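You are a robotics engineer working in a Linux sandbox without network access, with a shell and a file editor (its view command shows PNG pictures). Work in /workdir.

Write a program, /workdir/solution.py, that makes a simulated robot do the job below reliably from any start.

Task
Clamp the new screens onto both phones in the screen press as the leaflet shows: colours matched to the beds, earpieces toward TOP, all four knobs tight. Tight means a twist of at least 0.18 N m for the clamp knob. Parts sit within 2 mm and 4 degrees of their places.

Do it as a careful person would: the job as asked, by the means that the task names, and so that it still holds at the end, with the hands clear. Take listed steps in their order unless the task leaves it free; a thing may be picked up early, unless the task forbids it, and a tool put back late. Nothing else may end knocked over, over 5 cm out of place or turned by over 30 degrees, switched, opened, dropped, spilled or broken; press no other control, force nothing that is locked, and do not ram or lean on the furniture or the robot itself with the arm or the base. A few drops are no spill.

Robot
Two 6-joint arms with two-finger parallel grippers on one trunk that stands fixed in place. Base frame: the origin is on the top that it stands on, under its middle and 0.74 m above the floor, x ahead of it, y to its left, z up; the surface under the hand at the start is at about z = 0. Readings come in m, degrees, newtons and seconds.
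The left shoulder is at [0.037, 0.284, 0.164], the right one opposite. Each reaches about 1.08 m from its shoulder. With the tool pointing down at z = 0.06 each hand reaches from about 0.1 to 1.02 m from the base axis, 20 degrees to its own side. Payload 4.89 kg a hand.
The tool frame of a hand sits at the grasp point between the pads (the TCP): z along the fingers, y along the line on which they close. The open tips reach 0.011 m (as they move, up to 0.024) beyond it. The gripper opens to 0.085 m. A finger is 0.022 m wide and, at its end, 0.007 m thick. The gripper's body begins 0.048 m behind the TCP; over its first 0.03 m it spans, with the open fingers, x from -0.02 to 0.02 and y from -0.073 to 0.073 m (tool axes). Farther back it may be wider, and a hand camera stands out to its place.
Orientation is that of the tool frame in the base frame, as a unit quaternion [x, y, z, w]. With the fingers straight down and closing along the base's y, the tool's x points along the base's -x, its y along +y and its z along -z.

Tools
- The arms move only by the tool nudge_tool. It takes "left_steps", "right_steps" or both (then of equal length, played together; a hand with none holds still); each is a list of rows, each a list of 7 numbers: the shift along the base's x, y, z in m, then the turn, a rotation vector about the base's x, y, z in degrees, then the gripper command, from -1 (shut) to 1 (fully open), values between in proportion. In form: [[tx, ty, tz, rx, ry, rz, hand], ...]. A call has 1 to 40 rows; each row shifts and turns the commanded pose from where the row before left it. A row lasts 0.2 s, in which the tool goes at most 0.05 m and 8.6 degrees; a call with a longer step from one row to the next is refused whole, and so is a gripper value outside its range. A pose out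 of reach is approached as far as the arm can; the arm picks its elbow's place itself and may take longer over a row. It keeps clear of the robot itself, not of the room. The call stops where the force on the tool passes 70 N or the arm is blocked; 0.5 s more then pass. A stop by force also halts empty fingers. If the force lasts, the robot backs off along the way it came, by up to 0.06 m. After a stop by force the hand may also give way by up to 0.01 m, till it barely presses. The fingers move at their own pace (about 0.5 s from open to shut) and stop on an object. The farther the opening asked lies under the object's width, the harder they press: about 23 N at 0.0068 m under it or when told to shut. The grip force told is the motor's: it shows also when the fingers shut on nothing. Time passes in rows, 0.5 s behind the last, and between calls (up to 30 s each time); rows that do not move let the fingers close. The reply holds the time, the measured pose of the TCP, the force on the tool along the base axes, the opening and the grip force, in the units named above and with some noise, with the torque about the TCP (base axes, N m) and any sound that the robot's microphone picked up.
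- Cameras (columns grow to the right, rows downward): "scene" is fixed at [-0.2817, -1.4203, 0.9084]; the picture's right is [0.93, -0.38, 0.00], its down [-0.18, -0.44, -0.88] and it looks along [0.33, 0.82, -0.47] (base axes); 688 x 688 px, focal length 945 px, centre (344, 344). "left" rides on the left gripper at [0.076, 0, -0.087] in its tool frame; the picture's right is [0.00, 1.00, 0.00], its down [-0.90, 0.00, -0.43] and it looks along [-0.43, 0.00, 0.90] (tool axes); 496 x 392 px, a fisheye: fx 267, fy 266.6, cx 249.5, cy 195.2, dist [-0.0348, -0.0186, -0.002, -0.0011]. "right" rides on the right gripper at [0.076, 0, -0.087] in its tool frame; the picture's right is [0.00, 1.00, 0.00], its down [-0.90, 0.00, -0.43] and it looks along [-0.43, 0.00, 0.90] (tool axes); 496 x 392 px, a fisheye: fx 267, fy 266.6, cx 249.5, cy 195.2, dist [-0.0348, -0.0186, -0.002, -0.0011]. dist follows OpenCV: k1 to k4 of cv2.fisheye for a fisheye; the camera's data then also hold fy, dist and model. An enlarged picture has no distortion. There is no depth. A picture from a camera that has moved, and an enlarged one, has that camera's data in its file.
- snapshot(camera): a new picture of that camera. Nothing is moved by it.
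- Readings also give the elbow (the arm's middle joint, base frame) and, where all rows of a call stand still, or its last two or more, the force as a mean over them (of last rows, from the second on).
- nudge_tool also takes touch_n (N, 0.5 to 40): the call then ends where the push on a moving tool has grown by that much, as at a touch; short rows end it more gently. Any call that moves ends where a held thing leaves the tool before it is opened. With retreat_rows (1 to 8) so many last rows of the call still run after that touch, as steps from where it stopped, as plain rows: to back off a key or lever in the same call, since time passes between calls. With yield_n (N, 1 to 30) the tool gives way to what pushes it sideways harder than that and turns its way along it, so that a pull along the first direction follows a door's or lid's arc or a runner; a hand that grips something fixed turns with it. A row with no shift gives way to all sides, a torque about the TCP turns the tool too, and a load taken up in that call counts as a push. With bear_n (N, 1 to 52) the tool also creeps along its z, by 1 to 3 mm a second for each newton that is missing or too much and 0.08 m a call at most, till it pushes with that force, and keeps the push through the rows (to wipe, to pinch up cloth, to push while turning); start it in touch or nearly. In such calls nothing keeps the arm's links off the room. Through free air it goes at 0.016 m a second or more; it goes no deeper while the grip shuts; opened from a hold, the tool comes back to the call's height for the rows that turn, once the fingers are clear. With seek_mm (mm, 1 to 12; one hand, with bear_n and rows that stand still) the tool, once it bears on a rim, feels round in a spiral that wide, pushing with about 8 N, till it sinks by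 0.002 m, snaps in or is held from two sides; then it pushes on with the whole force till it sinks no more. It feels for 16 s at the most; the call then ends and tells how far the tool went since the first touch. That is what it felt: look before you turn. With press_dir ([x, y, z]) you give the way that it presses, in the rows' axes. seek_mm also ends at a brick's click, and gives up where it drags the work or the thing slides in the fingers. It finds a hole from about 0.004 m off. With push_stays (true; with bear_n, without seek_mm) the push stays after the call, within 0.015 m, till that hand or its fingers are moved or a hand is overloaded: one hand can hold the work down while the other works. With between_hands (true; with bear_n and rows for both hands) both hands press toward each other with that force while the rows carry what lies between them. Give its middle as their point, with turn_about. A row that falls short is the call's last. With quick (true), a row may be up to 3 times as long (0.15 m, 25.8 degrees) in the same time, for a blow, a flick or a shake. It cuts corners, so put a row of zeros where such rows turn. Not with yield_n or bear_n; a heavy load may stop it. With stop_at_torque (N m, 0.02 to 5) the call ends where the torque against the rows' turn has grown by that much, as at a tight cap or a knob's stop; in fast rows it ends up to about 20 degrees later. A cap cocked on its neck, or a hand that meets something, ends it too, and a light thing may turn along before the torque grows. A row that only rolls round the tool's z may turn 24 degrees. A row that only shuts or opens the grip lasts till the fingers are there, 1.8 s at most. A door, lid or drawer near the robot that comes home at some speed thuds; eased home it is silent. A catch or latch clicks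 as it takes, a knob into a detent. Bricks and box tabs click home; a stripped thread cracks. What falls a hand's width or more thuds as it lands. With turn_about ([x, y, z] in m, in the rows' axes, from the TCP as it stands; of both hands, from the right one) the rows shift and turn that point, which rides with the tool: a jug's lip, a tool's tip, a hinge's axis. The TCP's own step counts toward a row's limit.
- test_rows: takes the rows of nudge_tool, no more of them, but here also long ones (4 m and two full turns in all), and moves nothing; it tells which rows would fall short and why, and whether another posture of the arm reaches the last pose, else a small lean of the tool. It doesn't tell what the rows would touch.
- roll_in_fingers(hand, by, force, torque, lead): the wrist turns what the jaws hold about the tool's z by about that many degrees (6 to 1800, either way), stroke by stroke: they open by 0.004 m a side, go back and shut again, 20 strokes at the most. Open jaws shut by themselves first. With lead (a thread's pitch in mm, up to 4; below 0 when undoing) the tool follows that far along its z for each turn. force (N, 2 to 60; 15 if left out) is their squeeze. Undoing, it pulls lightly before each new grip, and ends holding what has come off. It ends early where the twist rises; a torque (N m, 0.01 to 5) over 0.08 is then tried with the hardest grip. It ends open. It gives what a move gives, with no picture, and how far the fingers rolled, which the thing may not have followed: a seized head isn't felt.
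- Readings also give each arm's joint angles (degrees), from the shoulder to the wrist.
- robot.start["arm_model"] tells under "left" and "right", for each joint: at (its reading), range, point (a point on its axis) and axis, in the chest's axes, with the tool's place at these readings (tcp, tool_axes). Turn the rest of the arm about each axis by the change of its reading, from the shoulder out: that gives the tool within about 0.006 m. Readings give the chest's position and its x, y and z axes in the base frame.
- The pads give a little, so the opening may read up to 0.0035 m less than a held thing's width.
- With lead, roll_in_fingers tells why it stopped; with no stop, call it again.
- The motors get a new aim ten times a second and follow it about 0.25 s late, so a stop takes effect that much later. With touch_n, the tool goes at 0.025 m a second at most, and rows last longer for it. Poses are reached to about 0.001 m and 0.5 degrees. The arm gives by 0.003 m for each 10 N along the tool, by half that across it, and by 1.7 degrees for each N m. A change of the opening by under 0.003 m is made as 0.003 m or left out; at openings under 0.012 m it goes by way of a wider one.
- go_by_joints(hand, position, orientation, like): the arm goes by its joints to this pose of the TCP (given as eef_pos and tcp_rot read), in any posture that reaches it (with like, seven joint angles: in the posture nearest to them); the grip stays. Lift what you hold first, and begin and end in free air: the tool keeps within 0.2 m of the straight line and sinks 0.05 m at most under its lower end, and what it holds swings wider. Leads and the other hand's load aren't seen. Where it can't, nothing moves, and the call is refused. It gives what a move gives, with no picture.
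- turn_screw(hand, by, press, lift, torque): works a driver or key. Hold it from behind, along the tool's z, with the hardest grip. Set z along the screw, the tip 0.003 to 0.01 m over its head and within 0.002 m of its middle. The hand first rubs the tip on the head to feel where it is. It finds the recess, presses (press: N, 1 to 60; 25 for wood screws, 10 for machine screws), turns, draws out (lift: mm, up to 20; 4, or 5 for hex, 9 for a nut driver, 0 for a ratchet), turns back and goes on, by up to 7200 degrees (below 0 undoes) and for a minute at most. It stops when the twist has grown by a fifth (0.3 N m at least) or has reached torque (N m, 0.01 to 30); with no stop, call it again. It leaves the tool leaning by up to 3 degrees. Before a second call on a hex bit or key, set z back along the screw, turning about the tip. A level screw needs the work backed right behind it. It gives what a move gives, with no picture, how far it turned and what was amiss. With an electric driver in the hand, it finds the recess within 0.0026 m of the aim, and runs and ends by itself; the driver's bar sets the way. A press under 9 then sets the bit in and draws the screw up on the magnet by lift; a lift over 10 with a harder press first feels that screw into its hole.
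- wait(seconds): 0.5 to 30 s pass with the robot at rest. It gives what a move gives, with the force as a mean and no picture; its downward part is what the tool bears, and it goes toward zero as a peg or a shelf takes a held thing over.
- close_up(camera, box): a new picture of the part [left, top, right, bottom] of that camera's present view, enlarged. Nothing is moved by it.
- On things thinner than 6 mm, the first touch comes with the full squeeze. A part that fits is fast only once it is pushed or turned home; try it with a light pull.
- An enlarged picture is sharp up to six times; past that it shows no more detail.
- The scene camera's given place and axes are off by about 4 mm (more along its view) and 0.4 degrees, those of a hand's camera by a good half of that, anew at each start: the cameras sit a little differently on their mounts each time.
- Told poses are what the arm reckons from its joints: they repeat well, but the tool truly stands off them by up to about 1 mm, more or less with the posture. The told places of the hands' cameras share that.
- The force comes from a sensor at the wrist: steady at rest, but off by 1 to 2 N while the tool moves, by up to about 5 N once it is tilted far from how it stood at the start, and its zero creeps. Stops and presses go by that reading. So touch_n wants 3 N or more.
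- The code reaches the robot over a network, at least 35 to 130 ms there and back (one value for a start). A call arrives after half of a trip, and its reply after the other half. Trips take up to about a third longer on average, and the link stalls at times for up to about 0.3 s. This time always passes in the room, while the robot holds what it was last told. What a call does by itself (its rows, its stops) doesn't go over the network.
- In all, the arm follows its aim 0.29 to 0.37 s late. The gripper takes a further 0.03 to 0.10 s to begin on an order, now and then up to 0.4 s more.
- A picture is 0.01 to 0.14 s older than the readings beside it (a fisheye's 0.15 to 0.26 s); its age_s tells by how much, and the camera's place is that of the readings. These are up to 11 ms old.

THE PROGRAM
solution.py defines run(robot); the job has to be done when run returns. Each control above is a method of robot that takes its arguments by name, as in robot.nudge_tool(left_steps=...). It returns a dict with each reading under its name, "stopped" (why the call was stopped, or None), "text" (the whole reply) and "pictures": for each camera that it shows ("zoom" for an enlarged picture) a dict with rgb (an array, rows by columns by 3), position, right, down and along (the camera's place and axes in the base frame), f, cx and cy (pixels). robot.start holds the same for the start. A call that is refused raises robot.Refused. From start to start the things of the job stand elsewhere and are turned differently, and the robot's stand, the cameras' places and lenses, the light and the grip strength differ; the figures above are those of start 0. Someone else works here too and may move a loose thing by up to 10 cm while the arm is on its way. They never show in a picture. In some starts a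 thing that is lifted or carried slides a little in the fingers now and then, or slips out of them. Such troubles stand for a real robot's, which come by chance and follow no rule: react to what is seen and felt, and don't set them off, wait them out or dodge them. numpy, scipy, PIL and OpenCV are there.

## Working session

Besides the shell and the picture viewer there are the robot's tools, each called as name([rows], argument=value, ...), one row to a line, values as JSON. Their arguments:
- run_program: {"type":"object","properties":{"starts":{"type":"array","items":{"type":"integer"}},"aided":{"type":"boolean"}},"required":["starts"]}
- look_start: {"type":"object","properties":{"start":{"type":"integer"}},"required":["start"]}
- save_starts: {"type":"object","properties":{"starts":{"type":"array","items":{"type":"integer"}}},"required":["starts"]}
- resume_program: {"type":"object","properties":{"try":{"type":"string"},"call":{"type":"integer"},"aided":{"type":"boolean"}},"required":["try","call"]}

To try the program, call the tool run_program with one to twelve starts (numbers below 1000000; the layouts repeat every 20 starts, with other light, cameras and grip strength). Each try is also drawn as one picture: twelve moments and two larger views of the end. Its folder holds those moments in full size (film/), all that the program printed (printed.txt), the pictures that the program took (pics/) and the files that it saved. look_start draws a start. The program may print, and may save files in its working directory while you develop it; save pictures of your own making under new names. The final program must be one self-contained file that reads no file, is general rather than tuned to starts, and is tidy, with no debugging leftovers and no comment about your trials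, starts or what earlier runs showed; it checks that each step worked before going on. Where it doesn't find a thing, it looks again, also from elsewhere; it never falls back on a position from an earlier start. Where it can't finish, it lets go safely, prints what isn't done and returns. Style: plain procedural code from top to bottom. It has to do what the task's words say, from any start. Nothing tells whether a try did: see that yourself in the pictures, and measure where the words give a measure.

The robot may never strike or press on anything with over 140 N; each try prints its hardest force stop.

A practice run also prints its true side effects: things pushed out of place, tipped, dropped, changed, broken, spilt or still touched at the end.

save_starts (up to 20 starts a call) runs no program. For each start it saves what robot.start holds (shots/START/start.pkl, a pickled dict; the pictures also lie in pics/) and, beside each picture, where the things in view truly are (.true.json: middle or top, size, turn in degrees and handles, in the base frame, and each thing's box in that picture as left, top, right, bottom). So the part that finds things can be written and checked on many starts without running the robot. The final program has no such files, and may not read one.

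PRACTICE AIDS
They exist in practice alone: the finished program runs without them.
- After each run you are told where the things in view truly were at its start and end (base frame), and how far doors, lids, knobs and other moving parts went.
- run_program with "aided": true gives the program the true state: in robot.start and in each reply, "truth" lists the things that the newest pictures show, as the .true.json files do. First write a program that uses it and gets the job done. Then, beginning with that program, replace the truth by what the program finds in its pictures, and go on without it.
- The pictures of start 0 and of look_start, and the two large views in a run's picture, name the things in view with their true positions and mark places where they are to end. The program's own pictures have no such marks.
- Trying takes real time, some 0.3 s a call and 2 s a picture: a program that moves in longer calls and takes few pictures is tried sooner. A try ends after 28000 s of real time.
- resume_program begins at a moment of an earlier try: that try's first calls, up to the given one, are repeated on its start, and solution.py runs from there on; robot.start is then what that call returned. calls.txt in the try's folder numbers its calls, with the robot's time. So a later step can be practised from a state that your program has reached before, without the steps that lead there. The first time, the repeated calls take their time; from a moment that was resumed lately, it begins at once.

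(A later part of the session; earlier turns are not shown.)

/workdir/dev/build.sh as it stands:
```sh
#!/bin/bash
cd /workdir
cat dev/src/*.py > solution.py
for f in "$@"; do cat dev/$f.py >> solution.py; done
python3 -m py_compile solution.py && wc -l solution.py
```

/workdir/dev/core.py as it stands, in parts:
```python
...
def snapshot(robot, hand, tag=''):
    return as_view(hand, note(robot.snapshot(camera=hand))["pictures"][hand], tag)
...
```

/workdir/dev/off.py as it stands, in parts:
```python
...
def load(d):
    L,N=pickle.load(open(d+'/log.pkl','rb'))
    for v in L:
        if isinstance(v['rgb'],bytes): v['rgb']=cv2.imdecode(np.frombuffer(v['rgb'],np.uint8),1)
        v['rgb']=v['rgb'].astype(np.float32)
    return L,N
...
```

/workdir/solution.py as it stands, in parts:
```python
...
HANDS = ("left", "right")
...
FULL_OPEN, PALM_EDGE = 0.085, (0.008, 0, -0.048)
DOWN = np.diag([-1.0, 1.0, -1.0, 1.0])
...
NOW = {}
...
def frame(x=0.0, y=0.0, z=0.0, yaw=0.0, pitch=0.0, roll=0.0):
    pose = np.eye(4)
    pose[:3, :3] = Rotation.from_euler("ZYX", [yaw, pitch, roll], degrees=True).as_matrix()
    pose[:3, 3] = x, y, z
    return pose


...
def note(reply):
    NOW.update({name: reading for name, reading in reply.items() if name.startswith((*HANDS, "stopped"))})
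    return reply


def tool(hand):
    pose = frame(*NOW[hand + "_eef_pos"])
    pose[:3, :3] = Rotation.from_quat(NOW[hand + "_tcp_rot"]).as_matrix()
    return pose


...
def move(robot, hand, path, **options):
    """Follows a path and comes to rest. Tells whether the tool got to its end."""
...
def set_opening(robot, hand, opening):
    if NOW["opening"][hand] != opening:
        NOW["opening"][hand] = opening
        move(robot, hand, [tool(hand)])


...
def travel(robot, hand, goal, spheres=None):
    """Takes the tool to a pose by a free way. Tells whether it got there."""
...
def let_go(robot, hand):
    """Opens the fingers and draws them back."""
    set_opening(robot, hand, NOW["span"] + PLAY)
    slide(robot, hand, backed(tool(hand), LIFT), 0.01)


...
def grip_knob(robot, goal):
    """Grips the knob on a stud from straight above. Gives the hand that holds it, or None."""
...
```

View /tmp/k317.png

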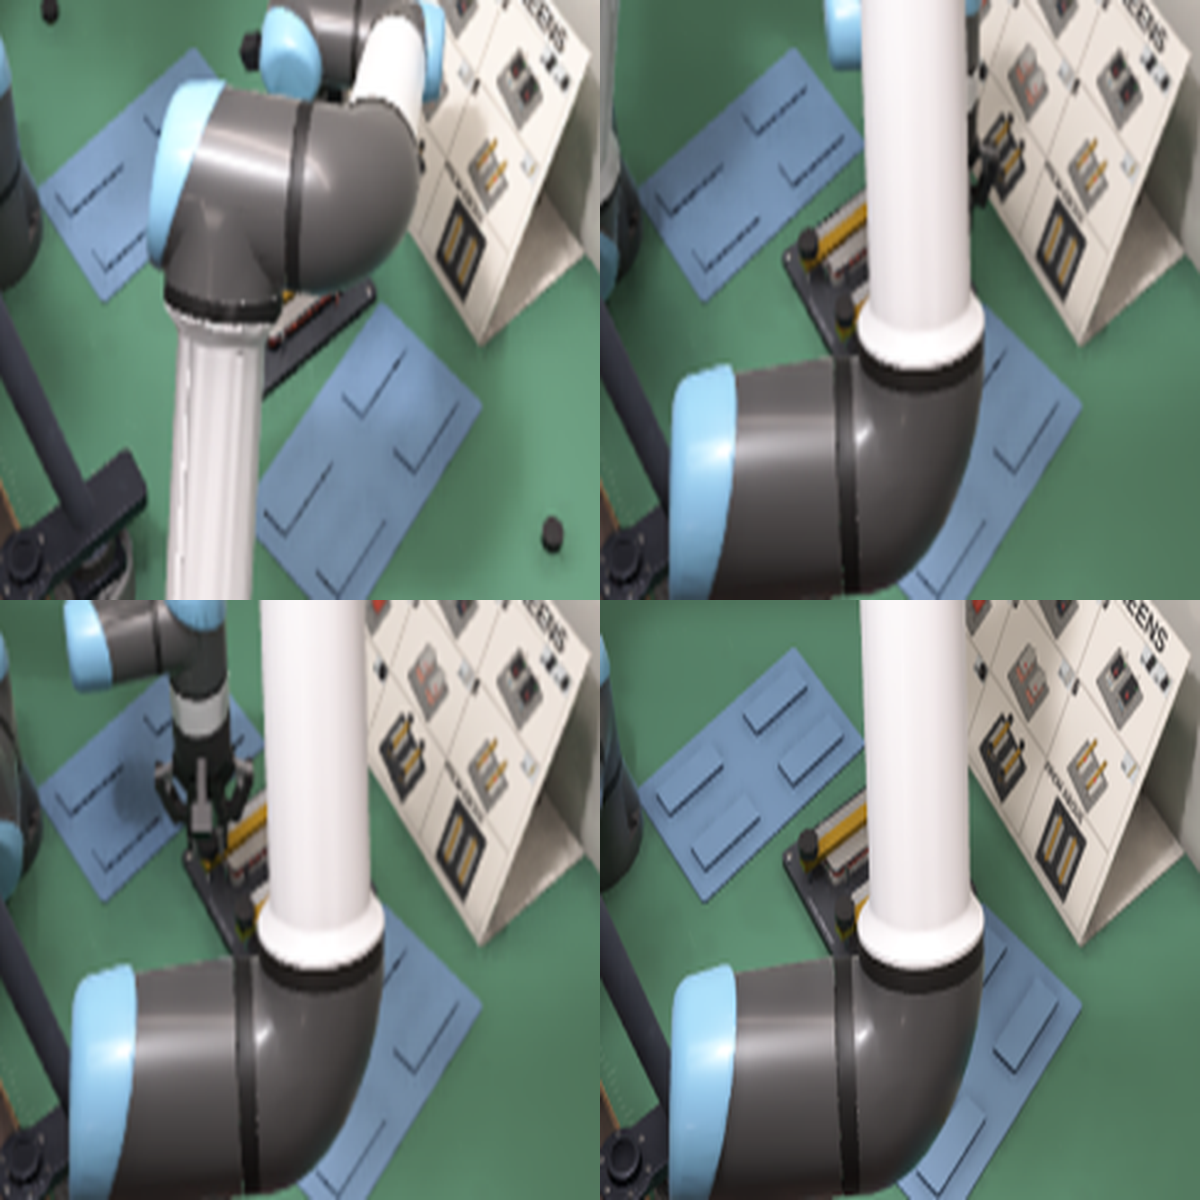

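run_program(starts=[320,321,322,323,324,325,326,327,343,352,349,346])

```text
start 320: the program ran to its end; ended at 2181 s after 906 calls; force stops 0; side effects: none; picture: runs/051_start320/film.png
truly, at the start (base frame, m): white phone body middle [0.212, 0.332, 0.015], turned -94.0 degrees; white phone screen middle [0.219, 0.42, 0.012], turned -94.0 degrees; rubber pad middle [0.368, 0.321, 0.013], turned -94.0 degrees; pressure plate middle [0.374, 0.409, 0.014], turned -94.0 degrees; clamp bar middle [0.396, 0.247, 0.005], turned 91.0 degrees; black phone body middle [0.272, -0.048, 0.015], turned -89.0 degrees; black phone screen middle [0.273, -0.136, 0.012], turned -89.0 degrees; rubber pad middle [0.428, -0.047, 0.013], turned -89.0 degrees; pressure plate middle [0.429, -0.135, 0.014], turned -89.0 degrees; clamp bar middle [0.385, -0.395, 0.005], turned -95.0 degrees; clamp knob middle [0.276, 0.567, 0.01], turned 129.0 degrees; clamp knob middle [0.431, 0.551, 0.01], turned 156.0 degrees; clamp knob middle [0.422, -0.258, 0.01], turned -114.0 degrees; clamp knob middle [0.358, -0.316, 0.01], turned -109.0 degrees; press leaflet middle [0.63, 0.08, 0.133], turned -91.0 degrees; ribbed screen rest middle [0.35, -0.092, 0.006], turned -89.0 degrees
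truly, at the end (base frame, m): white phone body middle [0.368, 0.18, 0.02], turned -90.0 degrees; white phone screen middle [0.368, 0.181, 0.025], turned -90.0 degrees; rubber pad middle [0.368, 0.181, 0.028], turned -90.0 degrees; pressure plate middle [0.368, 0.181, 0.033], turned -90.0 degrees; clamp bar middle [0.368, 0.182, 0.041], turned 90.0 degrees; black phone body middle [0.368, 0.089, 0.02], turned -90.0 degrees; black phone screen middle [0.368, 0.088, 0.025], turned -90.0 degrees; rubber pad middle [0.368, 0.089, 0.028], turned -90.0 degrees; pressure plate middle [0.368, 0.089, 0.033], turned -91.0 degrees; clamp bar middle [0.368, 0.089, 0.041], turned -90.0 degrees; clamp knob middle [0.284, 0.181, 0.057], turned -21.0 degrees; clamp knob middle [0.452, 0.181, 0.056], turned 97.0 degrees; clamp knob middle [0.284, 0.089, 0.057], turned 134.0 degrees; clamp knob middle [0.452, 0.089, 0.057], turned -139.0 degrees; press leaflet middle [0.63, 0.08, 0.133], turned -91.0 degrees; ribbed screen rest middle [0.35, -0.092, 0.006], turned -89.0 degrees
Both screens are clamped and all four knobs are tight.

start 321: the program ran to its end; ended at 2134 s after 896 calls; force stops 0; side effects: none; picture: runs/051_start321/film.png
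truly, at the start (base frame, m): white phone body middle [0.209, 0.283, 0.015], turned -83.0 degrees; white phone screen middle [0.198, 0.37, 0.012], turned -83.0 degrees; rubber pad middle [0.364, 0.303, 0.013], turned -83.0 degrees; pressure plate middle [0.352, 0.391, 0.014], turned -83.0 degrees; clamp bar middle [0.236, 0.556, 0.005], turned -152.0 degrees; black phone body middle [0.271, -0.047, 0.015], turned -84.0 degrees; black phone screen middle [0.281, -0.135, 0.012], turned -84.0 degrees; rubber pad middle [0.426, -0.03, 0.013], turned -84.0 degrees; pressure plate middle [0.436, -0.117, 0.014], turned -84.0 degrees; clamp bar middle [0.539, -0.34, 0.005], turned -46.0 degrees; clamp knob middle [0.32, 0.578, 0.01], turned -170.0 degrees; clamp knob middle [0.486, 0.459, 0.01], turned -92.0 degrees; clamp knob middle [0.23, -0.235, 0.01], turned -95.0 degrees; clamp knob middle [0.402, -0.372, 0.01], turned 55.0 degrees; press leaflet middle [0.639, 0.177, 0.133], turned -88.0 degrees; ribbed screen rest middle [0.354, -0.082, 0.006], turned -84.0 degrees
truly, at the end (base frame, m): white phone body middle [0.368, 0.181, 0.02], turned -90.0 degrees; white phone screen middle [0.368, 0.181, 0.025], turned -90.0 degrees; rubber pad middle [0.368, 0.181, 0.028], turned -90.0 degrees; pressure plate middle [0.368, 0.181, 0.033], turned -90.0 degrees; clamp bar middle [0.368, 0.181, 0.041], turned -90.0 degrees; black phone body middle [0.368, 0.089, 0.02], turned -90.0 degrees; black phone screen middle [0.368, 0.089, 0.025], turned -90.0 degrees; rubber pad middle [0.368, 0.089, 0.028], turned -90.0 degrees; pressure plate middle [0.368, 0.089, 0.033], turned -90.0 degrees; clamp bar middle [0.368, 0.089, 0.041], turned -90.0 degrees; clamp knob middle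 [0.452, 0.181, 0.057], turned 158.0 degrees; clamp knob middle [0.284, 0.181, 0.057], turned -161.0 degrees; clamp knob middle [0.284, 0.089, 0.057], turned -132.0 degrees; clamp knob middle [0.452, 0.089, 0.057], turned 12.0 degrees; ribbed screen rest middle [0.354, -0.082, 0.006], turned -84.0 degrees; press leaflet middle [0.639, 0.177, 0.133], turned -88.0 degrees
Both screens are clamped and all four knobs are tight.

start 322: the program ran to its end; ended at 2229 s after 939 calls; force stops 0; side effects: none; picture: runs/051_start322/film.png
truly, at the start (base frame, m): white phone body middle [0.211, 0.199, 0.015], turned -96.0 degrees; white phone screen middle [0.22, 0.287, 0.012], turned -96.0 degrees; rubber pad middle [0.366, 0.184, 0.013], turned -96.0 degrees; pressure plate middle [0.375, 0.271, 0.014], turned -96.0 degrees; clamp bar middle [0.4, 0.415, 0.005], turned -72.0 degrees; black phone body middle [0.24, -0.117, 0.015], turned -91.0 degrees; black phone screen middle [0.239, -0.205, 0.012], turned -91.0 degrees; rubber pad middle [0.396, -0.12, 0.013], turned -91.0 degrees; pressure plate middle [0.395, -0.208, 0.014], turned -91.0 degrees; clamp bar middle [0.609, -0.269, 0.005], turned 81.0 degrees; clamp knob middle [0.317, 0.52, 0.01], turned -155.0 degrees; clamp knob middle [0.247, 0.38, 0.01], turned -165.0 degrees; clamp knob middle [0.266, -0.323, 0.01], turned 111.0 degrees; clamp knob middle [0.335, -0.415, 0.01], turned -174.0 degrees; press leaflet middle [0.6, 0.02, 0.133], turned -92.0 degrees; ribbed screen rest middle [0.293, 0.235, 0.006], turned -96.0 degrees
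truly, at the end (base frame, m): white phone body middle [0.368, 0.081, 0.02], turned -90.0 degrees; white phone screen middle [0.368, 0.081, 0.025], turned -90.0 degrees; rubber pad middle [0.369, 0.081, 0.028], turned -90.0 degrees; pressure plate middle [0.368, 0.081, 0.033], turned -90.0 degrees; clamp bar middle [0.368, 0.081, 0.041], turned -90.0 degrees; black phone body middle [0.368, -0.011, 0.02], turned -90.0 degrees; black phone screen middle [0.368, -0.011, 0.025], turned -90.0 degrees; rubber pad middle [0.368, -0.011, 0.028], turned -90.0 degrees; pressure plate middle [0.367, -0.011, 0.033], turned -90.0 degrees; clamp bar middle [0.368, -0.011, 0.041], turned 90.0 degrees; clamp knob middle [0.452, -0.011, 0.057], turned 156.0 degrees; clamp knob middle [0.284, 0.081, 0.057], turned 124.0 degrees; clamp knob middle [0.452, 0.081, 0.057], turned 81.0 degrees; clamp knob middle [0.284, -0.011, 0.057], turned 144.0 degrees; press leaflet middle [0.6, 0.02, 0.133], turned -92.0 degrees; ribbed screen rest middle [0.318, -0.162, 0.006], turned -91.0 degrees
Both screens are clamped and all four knobs are tight.

start 323: the program ran to its end; ended at 2233 s after 982 calls; force stops 0; side effects: none; picture: runs/051_start323/film.png
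truly, at the start (base frame, m): white phone body middle [0.177, 0.155, 0.015], turned -98.0 degrees; white phone screen middle [0.19, 0.242, 0.012], turned -98.0 degrees; rubber pad middle [0.332, 0.133, 0.013], turned -98.0 degrees; pressure plate middle [0.344, 0.22, 0.014], turned -98.0 degrees; clamp bar middle [0.484, 0.367, 0.005], turned -18.0 degrees; black phone body middle [0.096, -0.172, 0.015], turned -100.0 degrees; black phone screen middle [0.08, -0.258, 0.012], turned -100.0 degrees; rubber pad middle [0.25, -0.2, 0.013], turned -100.0 degrees; pressure plate middle [0.234, -0.287, 0.014], turned -100.0 degrees; clamp bar middle [0.282, -0.463, 0.005], turned 3.0 degrees; clamp knob middle [0.354, 0.379, 0.01], turned 54.0 degrees; clamp knob middle [0.285, 0.494, 0.01], turned -151.0 degrees; clamp knob middle [0.224, -0.421, 0.01], turned -172.0 degrees; clamp knob middle [0.386, -0.359, 0.01], turned -64.0 degrees; press leaflet middle [0.545, 0.001, 0.133], turned -91.0 degrees; red phone middle [0.296, -0.73, 0.029], turned -90.0 degrees
truly, at the end (base frame, m): white phone body middle [0.268, 0.031, 0.02], turned -90.0 degrees; white phone screen middle [0.268, 0.031, 0.025], turned -90.0 degrees; rubber pad middle [0.268, 0.031, 0.028], turned -90.0 degrees; pressure plate middle [0.268, 0.031, 0.033], turned -90.0 degrees; clamp bar middle [0.268, 0.031, 0.041], turned -90.0 degrees; black phone body middle [0.268, -0.061, 0.02], turned -90.0 degrees; black phone screen middle [0.268, -0.062, 0.025], turned -90.0 degrees; rubber pad middle [0.268, -0.061, 0.028], turned -90.0 degrees; pressure plate middle [0.268, -0.061, 0.033], turned -90.0 degrees; clamp bar middle [0.268, -0.062, 0.041], turned 90.0 degrees; clamp knob middle [0.184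, 0.031, 0.057], turned 6.0 degrees; clamp knob middle [0.352, -0.061, 0.057], turned 162.0 degrees; clamp knob middle [0.184, -0.061, 0.057], turned 145.0 degrees; clamp knob middle [0.352, 0.031, 0.057], turned -101.0 degrees; press leaflet middle [0.545, 0.001, 0.133], turned -91.0 degrees; ribbed screen rest middle [0.261, 0.188, 0.006], turned -98.0 degrees
Both screens are clamped and all four knobs are tight.

start 324: the program ran to its end; ended at 2155 s after 912 calls; force stops 0; side effects: none; picture: runs/051_start324/film.png
truly, at the start (base frame, m): white phone body middle [0.231, 0.241, 0.015], turned -84.0 degrees; white phone screen middle [0.221, 0.329, 0.012], turned -84.0 degrees; rubber pad middle [0.386, 0.259, 0.013], turned -84.0 degrees; pressure plate middle [0.376, 0.346, 0.014], turned -84.0 degrees; clamp bar middle [0.487, 0.472, 0.005], turned -178.0 degrees; black phone body middle [0.202, -0.087, 0.015], turned -85.0 degrees; black phone screen middle [0.209, -0.174, 0.012], turned -85.0 degrees; rubber pad middle [0.357, -0.074, 0.013], turned -85.0 degrees; pressure plate middle [0.364, -0.162, 0.014], turned -85.0 degrees; clamp bar middle [0.211, -0.311, 0.005], turned -101.0 degrees; clamp knob middle [0.335, 0.517, 0.01], turned -148.0 degrees; clamp knob middle [0.232, 0.439, 0.01], turned -17.0 degrees; clamp knob middle [0.502, -0.266, 0.01], turned 157.0 degrees; clamp knob middle [0.528, -0.357, 0.01], turned 125.0 degrees; press leaflet middle [0.591, 0.11, 0.133], turned -88.0 degrees; ribbed screen rest middle [0.303, 0.294, 0.006], turned -84.0 degrees
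truly, at the end (base frame, m): white phone body middle [0.318, 0.13, 0.02], turned -90.0 degrees; white phone screen middle [0.318, 0.131, 0.025], turned -90.0 degrees; rubber pad middle [0.318, 0.131, 0.028], turned -90.0 degrees; pressure plate middle [0.318, 0.131, 0.033], turned -89.0 degrees; clamp bar middle [0.318, 0.131, 0.041], turned -90.0 degrees; black phone body middle [0.318, 0.039, 0.02], turned -90.0 degrees; black phone screen middle [0.318, 0.038, 0.025], turned -90.0 degrees; rubber pad middle [0.318, 0.039, 0.028], turned -90.0 degrees; pressure plate middle [0.318, 0.039, 0.033], turned -90.0 degrees; clamp bar middle [0.318, 0.038, 0.041], turned -90.0 degrees; clamp knob middle [0.402, 0.131, 0.057], turned -166.0 degrees; clamp knob middle [0.234, 0.131, 0.057], turned -70.0 degrees; clamp knob middle [0.234, 0.039, 0.057], turned 116.0 degrees; clamp knob middle [0.402, 0.039, 0.057], turned 89.0 degrees; press leaflet middle [0.591, 0.11, 0.133], turned -88.0 degrees; ribbed screen rest middle [0.283, -0.124, 0.006], turned -85.0 degrees
Both screens are clamped and all four knobs are tight.

start 325: the program ran to its end; ended at 2281 s after 903 calls; force stops 0; side effects: none; picture: runs/051_start325/film.png
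truly, at the start (base frame, m): white phone body middle [0.235, 0.238, 0.015], turned -78.0 degrees; white phone screen middle [0.217, 0.324, 0.012], turned -78.0 degrees; rubber pad middle [0.388, 0.269, 0.013], turned -78.0 degrees; pressure plate middle [0.37, 0.356, 0.014], turned -78.0 degrees; clamp bar middle [0.389, 0.448, 0.005], turned -85.0 degrees; black phone body middle [0.237, -0.074, 0.015], turned -88.0 degrees; black phone screen middle [0.24, -0.162, 0.012], turned -88.0 degrees; rubber pad middle [0.393, -0.069, 0.013], turned -88.0 degrees; pressure plate middle [0.396, -0.157, 0.014], turned -88.0 degrees; clamp bar middle [0.467, -0.401, 0.005], turned 159.0 degrees; clamp knob middle [0.233, 0.474, 0.01], turned -107.0 degrees; clamp knob middle [0.464, 0.592, 0.01], turned 91.0 degrees; clamp knob middle [0.296, -0.276, 0.01], turned 41.0 degrees; clamp knob middle [0.355, -0.402, 0.01], turned 144.0 degrees; press leaflet middle [0.592, 0.096, 0.133], turned -89.0 degrees; ribbed screen rest middle [0.303, 0.297, 0.006], turned -78.0 degrees
truly, at the end (base frame, m): white phone body middle [0.318, 0.131, 0.02], turned -90.0 degrees; white phone screen middle [0.318, 0.131, 0.025], turned -90.0 degrees; rubber pad middle [0.318, 0.131, 0.028], turned -90.0 degrees; pressure plate middle [0.318, 0.131, 0.033], turned -90.0 degrees; clamp bar middle [0.318, 0.131, 0.041], turned -90.0 degrees; black phone body middle [0.318, 0.039, 0.02], turned -90.0 degrees; black phone screen middle [0.318, 0.039, 0.025], turned -90.0 degrees; rubber pad middle [0.318, 0.039, 0.028], turned -90.0 degrees; pressure plate middle [0.318, 0.039, 0.033], turned -90.0 degrees; clamp bar middle [0.318, 0.039, 0.041], turned 90.0 degrees; clamp knob middle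 [0.234, 0.131, 0.057], turned 166.0 degrees; clamp knob middle [0.402, 0.039, 0.057], turned 55.0 degrees; clamp knob middle [0.402, 0.131, 0.057], turned 0.0 degrees; clamp knob middle [0.234, 0.039, 0.057], turned 98.0 degrees; press leaflet middle [0.592, 0.096, 0.133], turned -89.0 degrees; ribbed screen rest middle [0.317, -0.116, 0.006], turned -88.0 degrees
Both screens are clamped and all four knobs are tight.

start 326: the program ran to its end; ended at 2139 s after 940 calls; force stops 0; side effects: none; picture: runs/051_start326/film.png
truly, at the start (base frame, m): white phone body middle [0.274, 0.284, 0.015], turned -82.0 degrees; white phone screen middle [0.262, 0.371, 0.012], turned -82.0 degrees; rubber pad middle [0.429, 0.306, 0.013], turned -82.0 degrees; pressure plate middle [0.417, 0.393, 0.014], turned -82.0 degrees; clamp bar middle [0.185, 0.517, 0.005], turned -88.0 degrees; black phone body middle [0.24, -0.042, 0.015], turned -94.0 degrees; black phone screen middle [0.233, -0.129, 0.012], turned -94.0 degrees; rubber pad middle [0.395, -0.053, 0.013], turned -94.0 degrees; pressure plate middle [0.389, -0.141, 0.014], turned -94.0 degrees; clamp bar middle [0.381, -0.249, 0.005], turned -90.0 degrees; clamp knob middle [0.351, 0.61, 0.01], turned -153.0 degrees; clamp knob middle [0.464, 0.513, 0.01], turned 125.0 degrees; clamp knob middle [0.337, -0.357, 0.01], turned -26.0 degrees; press leaflet middle [0.651, 0.212, 0.133], turned -90.0 degrees; ribbed screen rest middle [0.346, 0.338, 0.006], turned -82.0 degrees
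truly, at the end (base frame, m): white phone body middle [0.368, 0.181, 0.02], turned -90.0 degrees; white phone screen middle [0.368, 0.181, 0.025], turned -90.0 degrees; rubber pad middle [0.368, 0.181, 0.028], turned -90.0 degrees; pressure plate middle [0.368, 0.181, 0.033], turned -90.0 degrees; clamp bar middle [0.368, 0.18, 0.041], turned -90.0 degrees; black phone body middle [0.368, 0.089, 0.02], turned -90.0 degrees; black phone screen middle [0.368, 0.089, 0.025], turned -90.0 degrees; rubber pad middle [0.368, 0.089, 0.028], turned -90.0 degrees; pressure plate middle [0.368, 0.089, 0.033], turned -90.0 degrees; clamp bar middle [0.368, 0.089, 0.041], turned -90.0 degrees; clamp knob middle [0.452, 0.181, 0.057], turned 163.0 degrees; clamp knob middle [0.284, 0.181, 0.057], turned 84.0 degrees; clamp knob middle [0.452, 0.089, 0.057], turned -53.0 degrees; clamp knob middle [0.284, 0.089, 0.057], turned -106.0 degrees; ribbed screen rest middle [0.314, -0.091, 0.006], turned -94.0 degrees; press leaflet middle [0.651, 0.212, 0.133], turned -90.0 degrees
Both screens are clamped and all four knobs are tight.

start 327: the program ran to its end; ended at 2217 s after 959 calls; force stops 0; side effects: none; picture: runs/051_start327/film.png
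truly, at the start (base frame, m): white phone body middle [0.165, 0.223, 0.015], turned -93.0 degrees; white phone screen middle [0.17, 0.311, 0.012], turned -93.0 degrees; rubber pad middle [0.32, 0.215, 0.013], turned -93.0 degrees; pressure plate middle [0.325, 0.302, 0.014], turned -93.0 degrees; clamp bar middle [0.462, 0.421, 0.005], turned -91.0 degrees; black phone body middle [0.276, -0.117, 0.015], turned -92.0 degrees; black phone screen middle [0.274, -0.205, 0.012], turned -92.0 degrees; rubber pad middle [0.432, -0.121, 0.013], turned -92.0 degrees; pressure plate middle [0.43, -0.209, 0.014], turned -92.0 degrees; clamp bar middle [0.483, -0.367, 0.005], turned -124.0 degrees; clamp knob middle [0.398, 0.544, 0.01], turned -2.0 degrees; clamp knob middle [0.232, 0.397, 0.01], turned -151.0 degrees; clamp knob middle [0.346, -0.368, 0.01], turned -128.0 degrees; press leaflet middle [0.636, 0.057, 0.133], turned -89.0 degrees; ribbed screen rest middle [0.245, 0.263, 0.006], turned -93.0 degrees; red phone middle [0.396, -0.68, 0.029], turned -90.0 degrees
truly, at the end (base frame, m): white phone body middle [0.368, 0.081, 0.02], turned -90.0 degrees; white phone screen middle [0.368, 0.081, 0.025], turned -90.0 degrees; rubber pad middle [0.368, 0.081, 0.028], turned -90.0 degrees; pressure plate middle [0.368, 0.081, 0.033], turned -90.0 degrees; clamp bar middle [0.368, 0.081, 0.041], turned -90.0 degrees; black phone body middle [0.368, -0.011, 0.02], turned -90.0 degrees; black phone screen middle [0.368, -0.011, 0.025], turned -90.0 degrees; rubber pad middle [0.368, -0.011, 0.028], turned -90.0 degrees; pressure plate middle [0.368, -0.011, 0.033], turned -90.0 degrees; clamp bar middle [0.368, -0.011, 0.041], turned -90.0 degrees; clamp knob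 middle [0.452, -0.011, 0.057], turned -37.0 degrees; clamp knob middle [0.284, 0.081, 0.057], turned 134.0 degrees; clamp knob middle [0.452, 0.081, 0.057], turned -159.0 degrees; clamp knob middle [0.284, -0.011, 0.057], turned 121.0 degrees; press leaflet middle [0.636, 0.057, 0.133], turned -89.0 degrees; ribbed screen rest middle [0.353, -0.163, 0.006], turned -92.0 degrees
A screen would not go to its place and was set down for a new grip.
Both screens are clamped and all four knobs are tight.

start 343: the program ran to its end; ended at 2406 s after 1126 calls; force stops 0; side effects: none; picture: runs/051_start343/film.png
truly, at the start (base frame, m): white phone body middle [0.177, 0.155, 0.015], turned -98.0 degrees; white phone screen middle [0.19, 0.242, 0.012], turned -98.0 degrees; rubber pad middle [0.332, 0.133, 0.013], turned -98.0 degrees; pressure plate middle [0.344, 0.22, 0.014], turned -98.0 degrees; clamp bar middle [0.484, 0.367, 0.005], turned -18.0 degrees; black phone body middle [0.096, -0.172, 0.015], turned -100.0 degrees; black phone screen middle [0.08, -0.258, 0.012], turned -100.0 degrees; rubber pad middle [0.25, -0.2, 0.013], turned -100.0 degrees; pressure plate middle [0.234, -0.287, 0.014], turned -100.0 degrees; clamp bar middle [0.283, -0.462, 0.005], turned 3.0 degrees; clamp knob middle [0.354, 0.379, 0.01], turned 54.0 degrees; clamp knob middle [0.285, 0.494, 0.01], turned -151.0 degrees; clamp knob middle [0.224, -0.421, 0.01], turned -172.0 degrees; clamp knob middle [0.386, -0.359, 0.01], turned -64.0 degrees; press leaflet middle [0.545, 0.001, 0.133], turned -91.0 degrees; red phone middle [0.296, -0.73, 0.029], turned -90.0 degrees
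truly, at the end (base frame, m): white phone body middle [0.268, 0.031, 0.02], turned -90.0 degrees; white phone screen middle [0.268, 0.031, 0.025], turned -90.0 degrees; rubber pad middle [0.268, 0.031, 0.028], turned -90.0 degrees; pressure plate middle [0.268, 0.031, 0.033], turned -90.0 degrees; clamp bar middle [0.268, 0.032, 0.041], turned -90.0 degrees; black phone body middle [0.268, -0.061, 0.02], turned -90.0 degrees; black phone screen middle [0.268, -0.061, 0.025], turned -90.0 degrees; rubber pad middle [0.268, -0.061, 0.028], turned -90.0 degrees; pressure plate middle [0.268, -0.061, 0.033], turned -90.0 degrees; clamp bar middle [0.268, -0.061, 0.041], turned 91.0 degrees; clamp knob middle [0.184, 0.031, 0.057], turned -34.0 degrees; clamp knob middle [0.352, -0.061, 0.057], turned 62.0 degrees; clamp knob middle [0.184, -0.061, 0.056], turned 131.0 degrees; clamp knob middle [0.352, 0.031, 0.057], turned -100.0 degrees; press leaflet middle [0.545, 0.001, 0.133], turned -91.0 degrees; ribbed screen rest middle [0.26, 0.188, 0.006], turned -98.0 degrees
A pad slipped out of the fingers and is being looked for.
A plate slipped out of the fingers and is being looked for.
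Both screens are clamped and all four knobs are tight.

start 352: the program ran to its end; ended at 2234 s after 994 calls; force stops 0; side effects: none; picture: runs/051_start352/film.png
truly, at the start (base frame, m): white phone body middle [0.133, 0.197, 0.015], turned -82.0 degrees; white phone screen middle [0.121, 0.284, 0.012], turned -82.0 degrees; rubber pad middle [0.288, 0.219, 0.013], turned -82.0 degrees; pressure plate middle [0.275, 0.306, 0.014], turned -82.0 degrees; clamp bar middle [0.256, 0.526, 0.005], turned -152.0 degrees; black phone body middle [0.127, -0.142, 0.015], turned -84.0 degrees; black phone screen middle [0.136, -0.23, 0.012], turned -84.0 degrees; rubber pad middle [0.282, -0.126, 0.013], turned -84.0 degrees; pressure plate middle [0.291, -0.214, 0.014], turned -84.0 degrees; clamp bar middle [0.219, -0.469, 0.005], turned 99.0 degrees; clamp knob middle [0.473, 0.409, 0.01], turned 153.0 degrees; clamp knob middle [0.145, 0.516, 0.01], turned 10.0 degrees; clamp knob middle [0.406, -0.249, 0.01], turned -57.0 degrees; clamp knob middle [-0.001, -0.251, 0.01], turned -157.0 degrees; press leaflet middle [0.491, 0.027, 0.133], turned -92.0 degrees; ribbed screen rest middle [0.204, 0.251, 0.006], turned -82.0 degrees
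truly, at the end (base frame, m): white phone body middle [0.218, 0.081, 0.02], turned -90.0 degrees; white phone screen middle [0.218, 0.081, 0.025], turned -90.0 degrees; rubber pad middle [0.218, 0.081, 0.028], turned -90.0 degrees; pressure plate middle [0.218, 0.081, 0.033], turned -90.0 degrees; clamp bar middle [0.219, 0.081, 0.041], turned -90.0 degrees; black phone body middle [0.218, -0.011, 0.02], turned -90.0 degrees; black phone screen middle [0.218, -0.011, 0.025], turned -90.0 degrees; rubber pad middle [0.218, -0.011, 0.028], turned -90.0 degrees; pressure plate middle [0.218, -0.011, 0.033], turned -90.0 degrees; clamp bar middle [0.217, -0.011, 0.041], turned -90.0 degrees; clamp knob middle [0.302, -0.011, 0.057], turned 128.0 degrees; clamp knob middle [0.134, -0.011, 0.057], turned -50.0 degrees; clamp knob middle [0.302, 0.081, 0.057], turned -96.0 degrees; clamp knob middle [0.134, 0.081, 0.057], turned 143.0 degrees; press leaflet middle [0.491, 0.027, 0.133], turned -92.0 degrees; ribbed screen rest middle [0.209, -0.178, 0.006], turned -84.0 degrees
A bar slipped out of the fingers and is being looked for.
Both screens are clamped and all four knobs are tight.

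start 349: the program ran to its end; ended at 2247 s after 940 calls; force stops 0; side effects: none; picture: runs/051_start349/film.png
truly, at the start (base frame, m): white phone body middle [0.157, 0.12, 0.015], turned -75.0 degrees; white phone screen middle [0.135, 0.205, 0.012], turned -75.0 degrees; rubber pad middle [0.308, 0.16, 0.013], turned -75.0 degrees; pressure plate middle [0.286, 0.245, 0.014], turned -75.0 degrees; clamp bar middle [0.287, 0.371, 0.005], turned 84.0 degrees; black phone body middle [0.191, -0.157, 0.015], turned -91.0 degrees; black phone screen middle [0.189, -0.245, 0.012], turned -91.0 degrees; rubber pad middle [0.347, -0.159, 0.013], turned -91.0 degrees; pressure plate middle [0.345, -0.247, 0.014], turned -91.0 degrees; clamp bar middle [0.236, -0.376, 0.005], turned -89.0 degrees; clamp knob middle [0.273, 0.454, 0.01], turned 132.0 degrees; clamp knob middle [0.46, 0.277, 0.01], turned -80.0 degrees; clamp knob middle [0.396, -0.338, 0.01], turned 87.0 degrees; clamp knob middle [0.514, -0.306, 0.01], turned -134.0 degrees; press leaflet middle [0.567, 0.0, 0.133], turned -91.0 degrees
truly, at the end (base frame, m): white phone body middle [0.317, 0.031, 0.02], turned -90.0 degrees; white phone screen middle [0.318, 0.031, 0.025], turned -90.0 degrees; rubber pad middle [0.318, 0.031, 0.028], turned -90.0 degrees; pressure plate middle [0.318, 0.031, 0.033], turned -90.0 degrees; clamp bar middle [0.318, 0.031, 0.041], turned 90.0 degrees; black phone body middle [0.318, -0.061, 0.02], turned -90.0 degrees; black phone screen middle [0.318, -0.061, 0.025], turned -90.0 degrees; rubber pad middle [0.318, -0.061, 0.028], turned -90.0 degrees; pressure plate middle [0.318, -0.061, 0.033], turned -90.0 degrees; clamp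 bar middle [0.317, -0.061, 0.041], turned -90.0 degrees; clamp knob middle [0.402, -0.061, 0.057], turned 109.0 degrees; clamp knob middle [0.234, 0.031, 0.057], turned -135.0 degrees; clamp knob middle [0.234, -0.061, 0.057], turned 35.0 degrees; clamp knob middle [0.402, 0.031, 0.057], turned -157.0 degrees; press leaflet middle [0.567, 0.0, 0.133], turned -91.0 degrees; ribbed screen rest middle [0.268, -0.202, 0.006], turned -91.0 degrees
A body would not go to its place and was set down for a new grip.
Both screens are clamped and all four knobs are tight.

start 346: the program ran to its end; ended at 2242 s after 918 calls; force stops 0; side effects: none; picture: runs/051_start346/film.png
truly, at the start (base frame, m): white phone body middle [0.274, 0.284, 0.015], turned -82.0 degrees; white phone screen middle [0.262, 0.371, 0.012], turned -82.0 degrees; rubber pad middle [0.429, 0.306, 0.013], turned -82.0 degrees; pressure plate middle [0.417, 0.393, 0.014], turned -82.0 degrees; clamp bar middle [0.185, 0.517, 0.005], turned -88.0 degrees; black phone body middle [0.24, -0.042, 0.015], turned -94.0 degrees; black phone screen middle [0.233, -0.129, 0.012], turned -94.0 degrees; rubber pad middle [0.395, -0.053, 0.013], turned -94.0 degrees; pressure plate middle [0.389, -0.141, 0.014], turned -94.0 degrees; clamp bar middle [0.381, -0.249, 0.005], turned -90.0 degrees; clamp knob middle [0.351, 0.61, 0.01], turned -153.0 degrees; clamp knob middle [0.464, 0.513, 0.01], turned 125.0 degrees; clamp knob middle [0.337, -0.357, 0.01], turned -26.0 degrees; clamp knob middle [0.174, -0.259, 0.01], turned -74.0 degrees; press leaflet middle [0.651, 0.212, 0.133], turned -90.0 degrees; ribbed screen rest middle [0.346, 0.338, 0.006], turned -82.0 degrees
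truly, at the end (base frame, m): white phone body middle [0.368, 0.181, 0.02], turned -90.0 degrees; white phone screen middle [0.368, 0.18, 0.025], turned -90.0 degrees; rubber pad middle [0.368, 0.18, 0.028], turned -90.0 degrees; pressure plate middle [0.368, 0.181, 0.033], turned -90.0 degrees; clamp bar middle [0.369, 0.181, 0.041], turned -90.0 degrees; black phone body middle [0.368, 0.088, 0.02], turned -90.0 degrees; black phone screen middle [0.368, 0.089, 0.025], turned -90.0 degrees; rubber pad middle [0.368, 0.089, 0.028], turned -90.0 degrees; pressure plate middle [0.368, 0.089, 0.033], turned -90.0 degrees; clamp bar middle [0.368, 0.089, 0.041], turned -90.0 degrees; clamp knob middle [0.452, 0.181, 0.057], turned 160.0 degrees; clamp knob middle [0.284, 0.181, 0.057], turned 104.0 degrees; clamp knob middle [0.452, 0.089, 0.057], turned -54.0 degrees; clamp knob middle [0.284, 0.089, 0.057], turned -110.0 degrees; ribbed screen rest middle [0.314, -0.091, 0.006], turned -94.0 degrees; press leaflet middle [0.651, 0.212, 0.133], turned -90.0 degrees
Both screens are clamped and all four knobs are tight.
```

```bash
cd /workdir; cat dev/meas.py; tail -4 runs/050_start317/calls.txt
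```

```text
_job = _run
def _run(robot):
    _job(robot)
    if len(NOW['placed']) < 14: return
    for knob in NOW['placed'][-4:]:
        hand = grip_knob(robot, knob['goal'])
        out = [NOW[hand + '_ft_torque'][2]]
        for i in range(10):
            move(robot, hand, [tool(hand) @ frame(yaw=2)])
            out.append(NOW[hand + '_ft_torque'][2])
        _say('TORQUE', NOW[hand + '_grip_force'], np.round(np.array(out) - out[0], 3).tolist())
        let_go(robot, hand)
    rise(robot, NOW['working'])
982 2363.4 s nudge_tool
983 2365.3 s nudge_tool
984 2365.4 s test_rows
985 2370.3 s nudge_tool
```

```bash
cd /workdir; cp solution.py dev/final_solution.py; cmp solution.py runs/051_start346/solution.py && echo same; md5sum solution.py
cat > dev/check317.py <<'E'


def run(robot):
    import pickle
    N = pickle.load(open('/workdir/runs/049_start217/log.pkl', 'rb'))[1]
    NOW.update({k: v for k, v in N.items() if not k.startswith('_')})
    note(robot.start)
    NOW.update(opening={h: min(.085, NOW[h + '_grip_width']) for h in HANDS}, failed=[], blocked=[])
    NOW["working"] = min(HANDS, key=lambda h: tool(h)[2, 3])
    hand = NOW["working"]
    set_opening(robot, hand, FULL_OPEN)
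    def knobs():
        travel(robot, hand, frame(0.368, 0.135, 0.2) @ DOWN)
        r = robot.snapshot(camera=hand)
        print([{k: v for k, v in t.items() if 'box' not in k} for t in r['truth'] if 'knob' in str(t)])
    knobs()
    for knob in NOW['placed'][-4:]:
        hand = grip_knob(robot, knob['goal'])
        out = [NOW[hand + '_ft_torque'][2]]
        for i in range(14):
            move(robot, hand, [tool(hand) @ frame(yaw=1)])
            out.append(NOW[hand + '_ft_torque'][2])
            if abs(out[-1] - out[0]) > 0.19: break
        print('TORQUE', tool(hand)[:2, 3].round(3), NOW[hand + '_grip_width'], np.round(np.array(out) - out[0], 3).tolist())
        let_go(robot, hand)
    set_opening(robot, hand, FULL_OPEN)
    knobs()
E
dev/build.sh check317
```

```text
same
79e8a5c8f445ae6b758a146e486121cc  solution.py
1464 solution.py
```

resume_program(try="050_start317", call=985, aided=true)

```text
start 317: the program ran to its end; ended at 2494 s after 82 calls; force stops 0; side effects: none; picture: runs/052_start317/film.png
truly, at the start (base frame, m): white phone body middle [0.217, 0.303, 0.015], turned -84.0 degrees; white phone screen middle [0.207, 0.391, 0.012], turned -84.0 degrees; rubber pad middle [0.372, 0.32, 0.013], turned -84.0 degrees; pressure plate middle [0.362, 0.408, 0.014], turned -84.0 degrees; clamp bar middle [0.365, 0.517, 0.005], turned -91.0 degrees; black phone body middle [0.263, -0.068, 0.015], turned -75.0 degrees; black phone screen middle [0.285, -0.153, 0.012], turned -75.0 degrees; rubber pad middle [0.414, -0.029, 0.013], turned -75.0 degrees; pressure plate middle [0.436, -0.114, 0.014], turned -75.0 degrees; clamp bar middle [0.281, -0.318, 0.005], turned -130.0 degrees; clamp knob middle [0.497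, 0.491, 0.01], turned 93.0 degrees; clamp knob middle [0.623, -0.164, 0.01], turned -95.0 degrees; clamp knob middle [0.497, -0.295, 0.01], turned -167.0 degrees; press leaflet middle [0.649, 0.122, 0.133], turned -91.0 degrees; ribbed screen rest middle [0.35, -0.091, 0.006], turned -75.0 degrees
truly, at the end (base frame, m): white phone body middle [0.368, 0.181, 0.02], turned -90.0 degrees; white phone screen middle [0.368, 0.18, 0.025], turned -90.0 degrees; rubber pad middle [0.369, 0.181, 0.028], turned -90.0 degrees; pressure plate middle [0.368, 0.181, 0.033], turned -90.0 degrees; clamp bar middle [0.368, 0.181, 0.041], turned -90.0 degrees; pressure plate middle [0.368, 0.089, 0.033], turned -90.0 degrees; clamp bar middle [0.368, 0.089, 0.041], turned -90.0 degrees; clamp knob middle [0.452, 0.089, 0.057], turned 63.0 degrees; clamp knob middle [0.284, 0.181, 0.057], turned -11.0 degrees; clamp knob middle [0.452, 0.181, 0.057], turned -156.0 degrees; clamp knob middle [0.284, 0.089, 0.057], turned 148.0 degrees; press leaflet middle [0.649, 0.122, 0.133], turned -91.0 degrees; ribbed screen rest middle [0.35, -0.091, 0.006], turned -75.0 degrees; ribbed screen rest middle [0.29, 0.356, 0.006], turned -84.0 degrees
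[{'name': 'clamp knob', 'centre': [0.452, 0.089, 0.057], 'size': [0.028, 0.028, 0.02], 'yaw': 63.0, 'tilt': 0, 'foot_top_z': [0.046, 0.067]}, {'name': 'clamp knob', 'centre': [0.284, 0.181, 0.057], 'size': [0.028, 0.028, 0.02], 'yaw': -11.0, 'tilt': 0, 'foot_top_z': [0.046, 0.067]}, {'name': 'clamp knob', 'centre': [0.452, 0.181, 0.057], 'size': [0.028, 0.028, 0.02], 'yaw': -156.0, 'tilt': 0, 'foot_top_z': [0.046, 0.067]}, {'name': 'clamp knob', 'centre': [0.284, 0.089, 0.057], 'size': [0.028, 0.028, 0.02], 'yaw': 149.0, 'tilt': 0, 'foot_top_z': [0.046, 0.067]}]
TORQUE [0.285 0.181] 0.0279 [0.0, 0.1, 0.15, 0.1, 0.17, 0.1, 0.13, 0.11, 0.03, 0.12, 0.03, 0.01, -0.07, -0.02, -0.03]
TORQUE [0.453 0.181] 0.0275 [0.0, 0.21]
TORQUE [0.284 0.088] 0.0273 [0.0, 0.14, 0.24]
TORQUE [0.453 0.089] 0.0273 [0.0, 0.1, 0.0, 0.04, -0.04, 0.12, 0.19, 0.16, 0.21]
[{'name': 'clamp knob', 'centre': [0.452, 0.089, 0.057], 'size': [0.028, 0.028, 0.02], 'yaw': 63.0, 'tilt': 0, 'foot_top_z': [0.046, 0.067]}, {'name': 'clamp knob', 'centre': [0.284, 0.181, 0.057], 'size': [0.028, 0.028, 0.02], 'yaw': -11.0, 'tilt': 0, 'foot_top_z': [0.046, 0.067]}, {'name': 'clamp knob', 'centre': [0.452, 0.181, 0.057], 'size': [0.028, 0.028, 0.02], 'yaw': -156.0, 'tilt': 0, 'foot_top_z': [0.046, 0.067]}, {'name': 'clamp knob', 'centre': [0.284, 0.089, 0.057], 'size': [0.028, 0.028, 0.02], 'yaw': 148.0, 'tilt': 0, 'foot_top_z': [0.046, 0.067]}]
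```

```bash
cd /workdir; cp dev/final_solution.py solution.py; md5sum solution.py
```

```text
79e8a5c8f445ae6b758a146e486121cc  solution.py
```

```bash
cd /workdir; sed -i 's/frame(yaw=1)\])/frame(yaw=2)])/; s/> 0.19: break/> 0.2: break/' dev/check317.py; dev/build.sh check317
```

```text
1464 solution.py
```

resume_program(try="050_start317", call=985, aided=true)

```text
start 317: the program ran to its end; ended at 2485 s after 76 calls; force stops 0; side effects: none; picture: runs/053_start317/film.png
truly, at the start (base frame, m): white phone body middle [0.217, 0.303, 0.015], turned -84.0 degrees; white phone screen middle [0.207, 0.391, 0.012], turned -84.0 degrees; rubber pad middle [0.372, 0.32, 0.013], turned -84.0 degrees; pressure plate middle [0.362, 0.408, 0.014], turned -84.0 degrees; clamp bar middle [0.365, 0.517, 0.005], turned -91.0 degrees; black phone body middle [0.263, -0.068, 0.015], turned -75.0 degrees; black phone screen middle [0.285, -0.153, 0.012], turned -75.0 degrees; rubber pad middle [0.414, -0.029, 0.013], turned -75.0 degrees; pressure plate middle [0.436, -0.114, 0.014], turned -75.0 degrees; clamp bar middle [0.281, -0.318, 0.005], turned -130.0 degrees; clamp knob middle [0.497, 0.491, 0.01], turned 93.0 degrees; clamp knob middle [0.623, -0.164, 0.01], turned -95.0 degrees; clamp knob middle [0.497, -0.295, 0.01], turned -167.0 degrees; press leaflet middle [0.649, 0.122, 0.133], turned -91.0 degrees; ribbed screen rest middle [0.35, -0.091, 0.006], turned -75.0 degrees
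truly, at the end (base frame, m): white phone body middle [0.368, 0.181, 0.02], turned -90.0 degrees; white phone screen middle [0.368, 0.18, 0.025], turned -90.0 degrees; rubber pad middle [0.369, 0.181, 0.028], turned -90.0 degrees; pressure plate middle [0.368, 0.181, 0.033], turned -90.0 degrees; clamp bar middle [0.368, 0.181, 0.041], turned -90.0 degrees; pressure plate middle [0.368, 0.089, 0.033], turned -90.0 degrees; clamp bar middle [0.368, 0.089, 0.041], turned -90.0 degrees; clamp knob middle [0.452, 0.089, 0.057], turned 63.0 degrees; clamp knob middle [0.284, 0.181, 0.057], turned -9.0 degrees; clamp knob middle [0.452, 0.181, 0.057], turned -156.0 degrees; clamp knob middle [0.284, 0.089, 0.057], turned 148.0 degrees; press leaflet middle [0.649, 0.122, 0.133], turned -91.0 degrees; ribbed screen rest middle [0.35, -0.091, 0.006], turned -75.0 degrees; ribbed screen rest middle [0.29, 0.356, 0.006], turned -84.0 degrees
[{'name': 'clamp knob', 'centre': [0.452, 0.089, 0.057], 'size': [0.028, 0.028, 0.02], 'yaw': 63.0, 'tilt': 0, 'foot_top_z': [0.046, 0.067]}, {'name': 'clamp knob', 'centre': [0.284, 0.181, 0.057], 'size': [0.028, 0.028, 0.02], 'yaw': -11.0, 'tilt': 0, 'foot_top_z': [0.046, 0.067]}, {'name': 'clamp knob', 'centre': [0.452, 0.181, 0.057], 'size': [0.028, 0.028, 0.02], 'yaw': -156.0, 'tilt': 0, 'foot_top_z': [0.046, 0.067]}, {'name': 'clamp knob', 'centre': [0.284, 0.089, 0.057], 'size': [0.028, 0.028, 0.02], 'yaw': 149.0, 'tilt': 0, 'foot_top_z': [0.046, 0.067]}]
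TORQUE [0.284 0.181] 0.0275 [0.0, 0.24]
TORQUE [0.453 0.181] 0.0273 [0.0, 0.2, 0.15, 0.13, 0.03, 0.13, 0.03, 0.04, -0.02, 0.01, -0.01, -0.06, -0.02, 0.15, 0.24]
TORQUE [0.284 0.089] 0.0273 [0.0, 0.2, 0.23]
TORQUE [0.452 0.089] 0.0273 [0.0, 0.07, 0.04, 0.17, 0.2, 0.29]
[{'name': 'clamp knob', 'centre': [0.452, 0.089, 0.057], 'size': [0.028, 0.028, 0.02], 'yaw': 63.0, 'tilt': 0, 'foot_top_z': [0.046, 0.067]}, {'name': 'clamp knob', 'centre': [0.284, 0.181, 0.057], 'size': [0.028, 0.028, 0.02], 'yaw': -9.0, 'tilt': 0, 'foot_top_z': [0.046, 0.067]}, {'name': 'clamp knob', 'centre': [0.452, 0.181, 0.057], 'size': [0.028, 0.028, 0.02], 'yaw': -156.0, 'tilt': 0, 'foot_top_z': [0.046, 0.067]}, {'name': 'clamp knob', 'centre': [0.284, 0.089, 0.057], 'size': [0.028, 0.028, 0.02], 'yaw': 148.0, 'tilt': 0, 'foot_top_z': [0.046, 0.067]}]
```

```bash
cd /workdir; cp dev/final_solution.py solution.py; md5sum solution.py; cmp solution.py runs/051_start346/solution.py && echo same; grep -n -i -E "truth|pickle|open\(|/workdir|debug" solution.py; python3 -m py_compile solution.py
```

```text
79e8a5c8f445ae6b758a146e486121cc  solution.py
same
```

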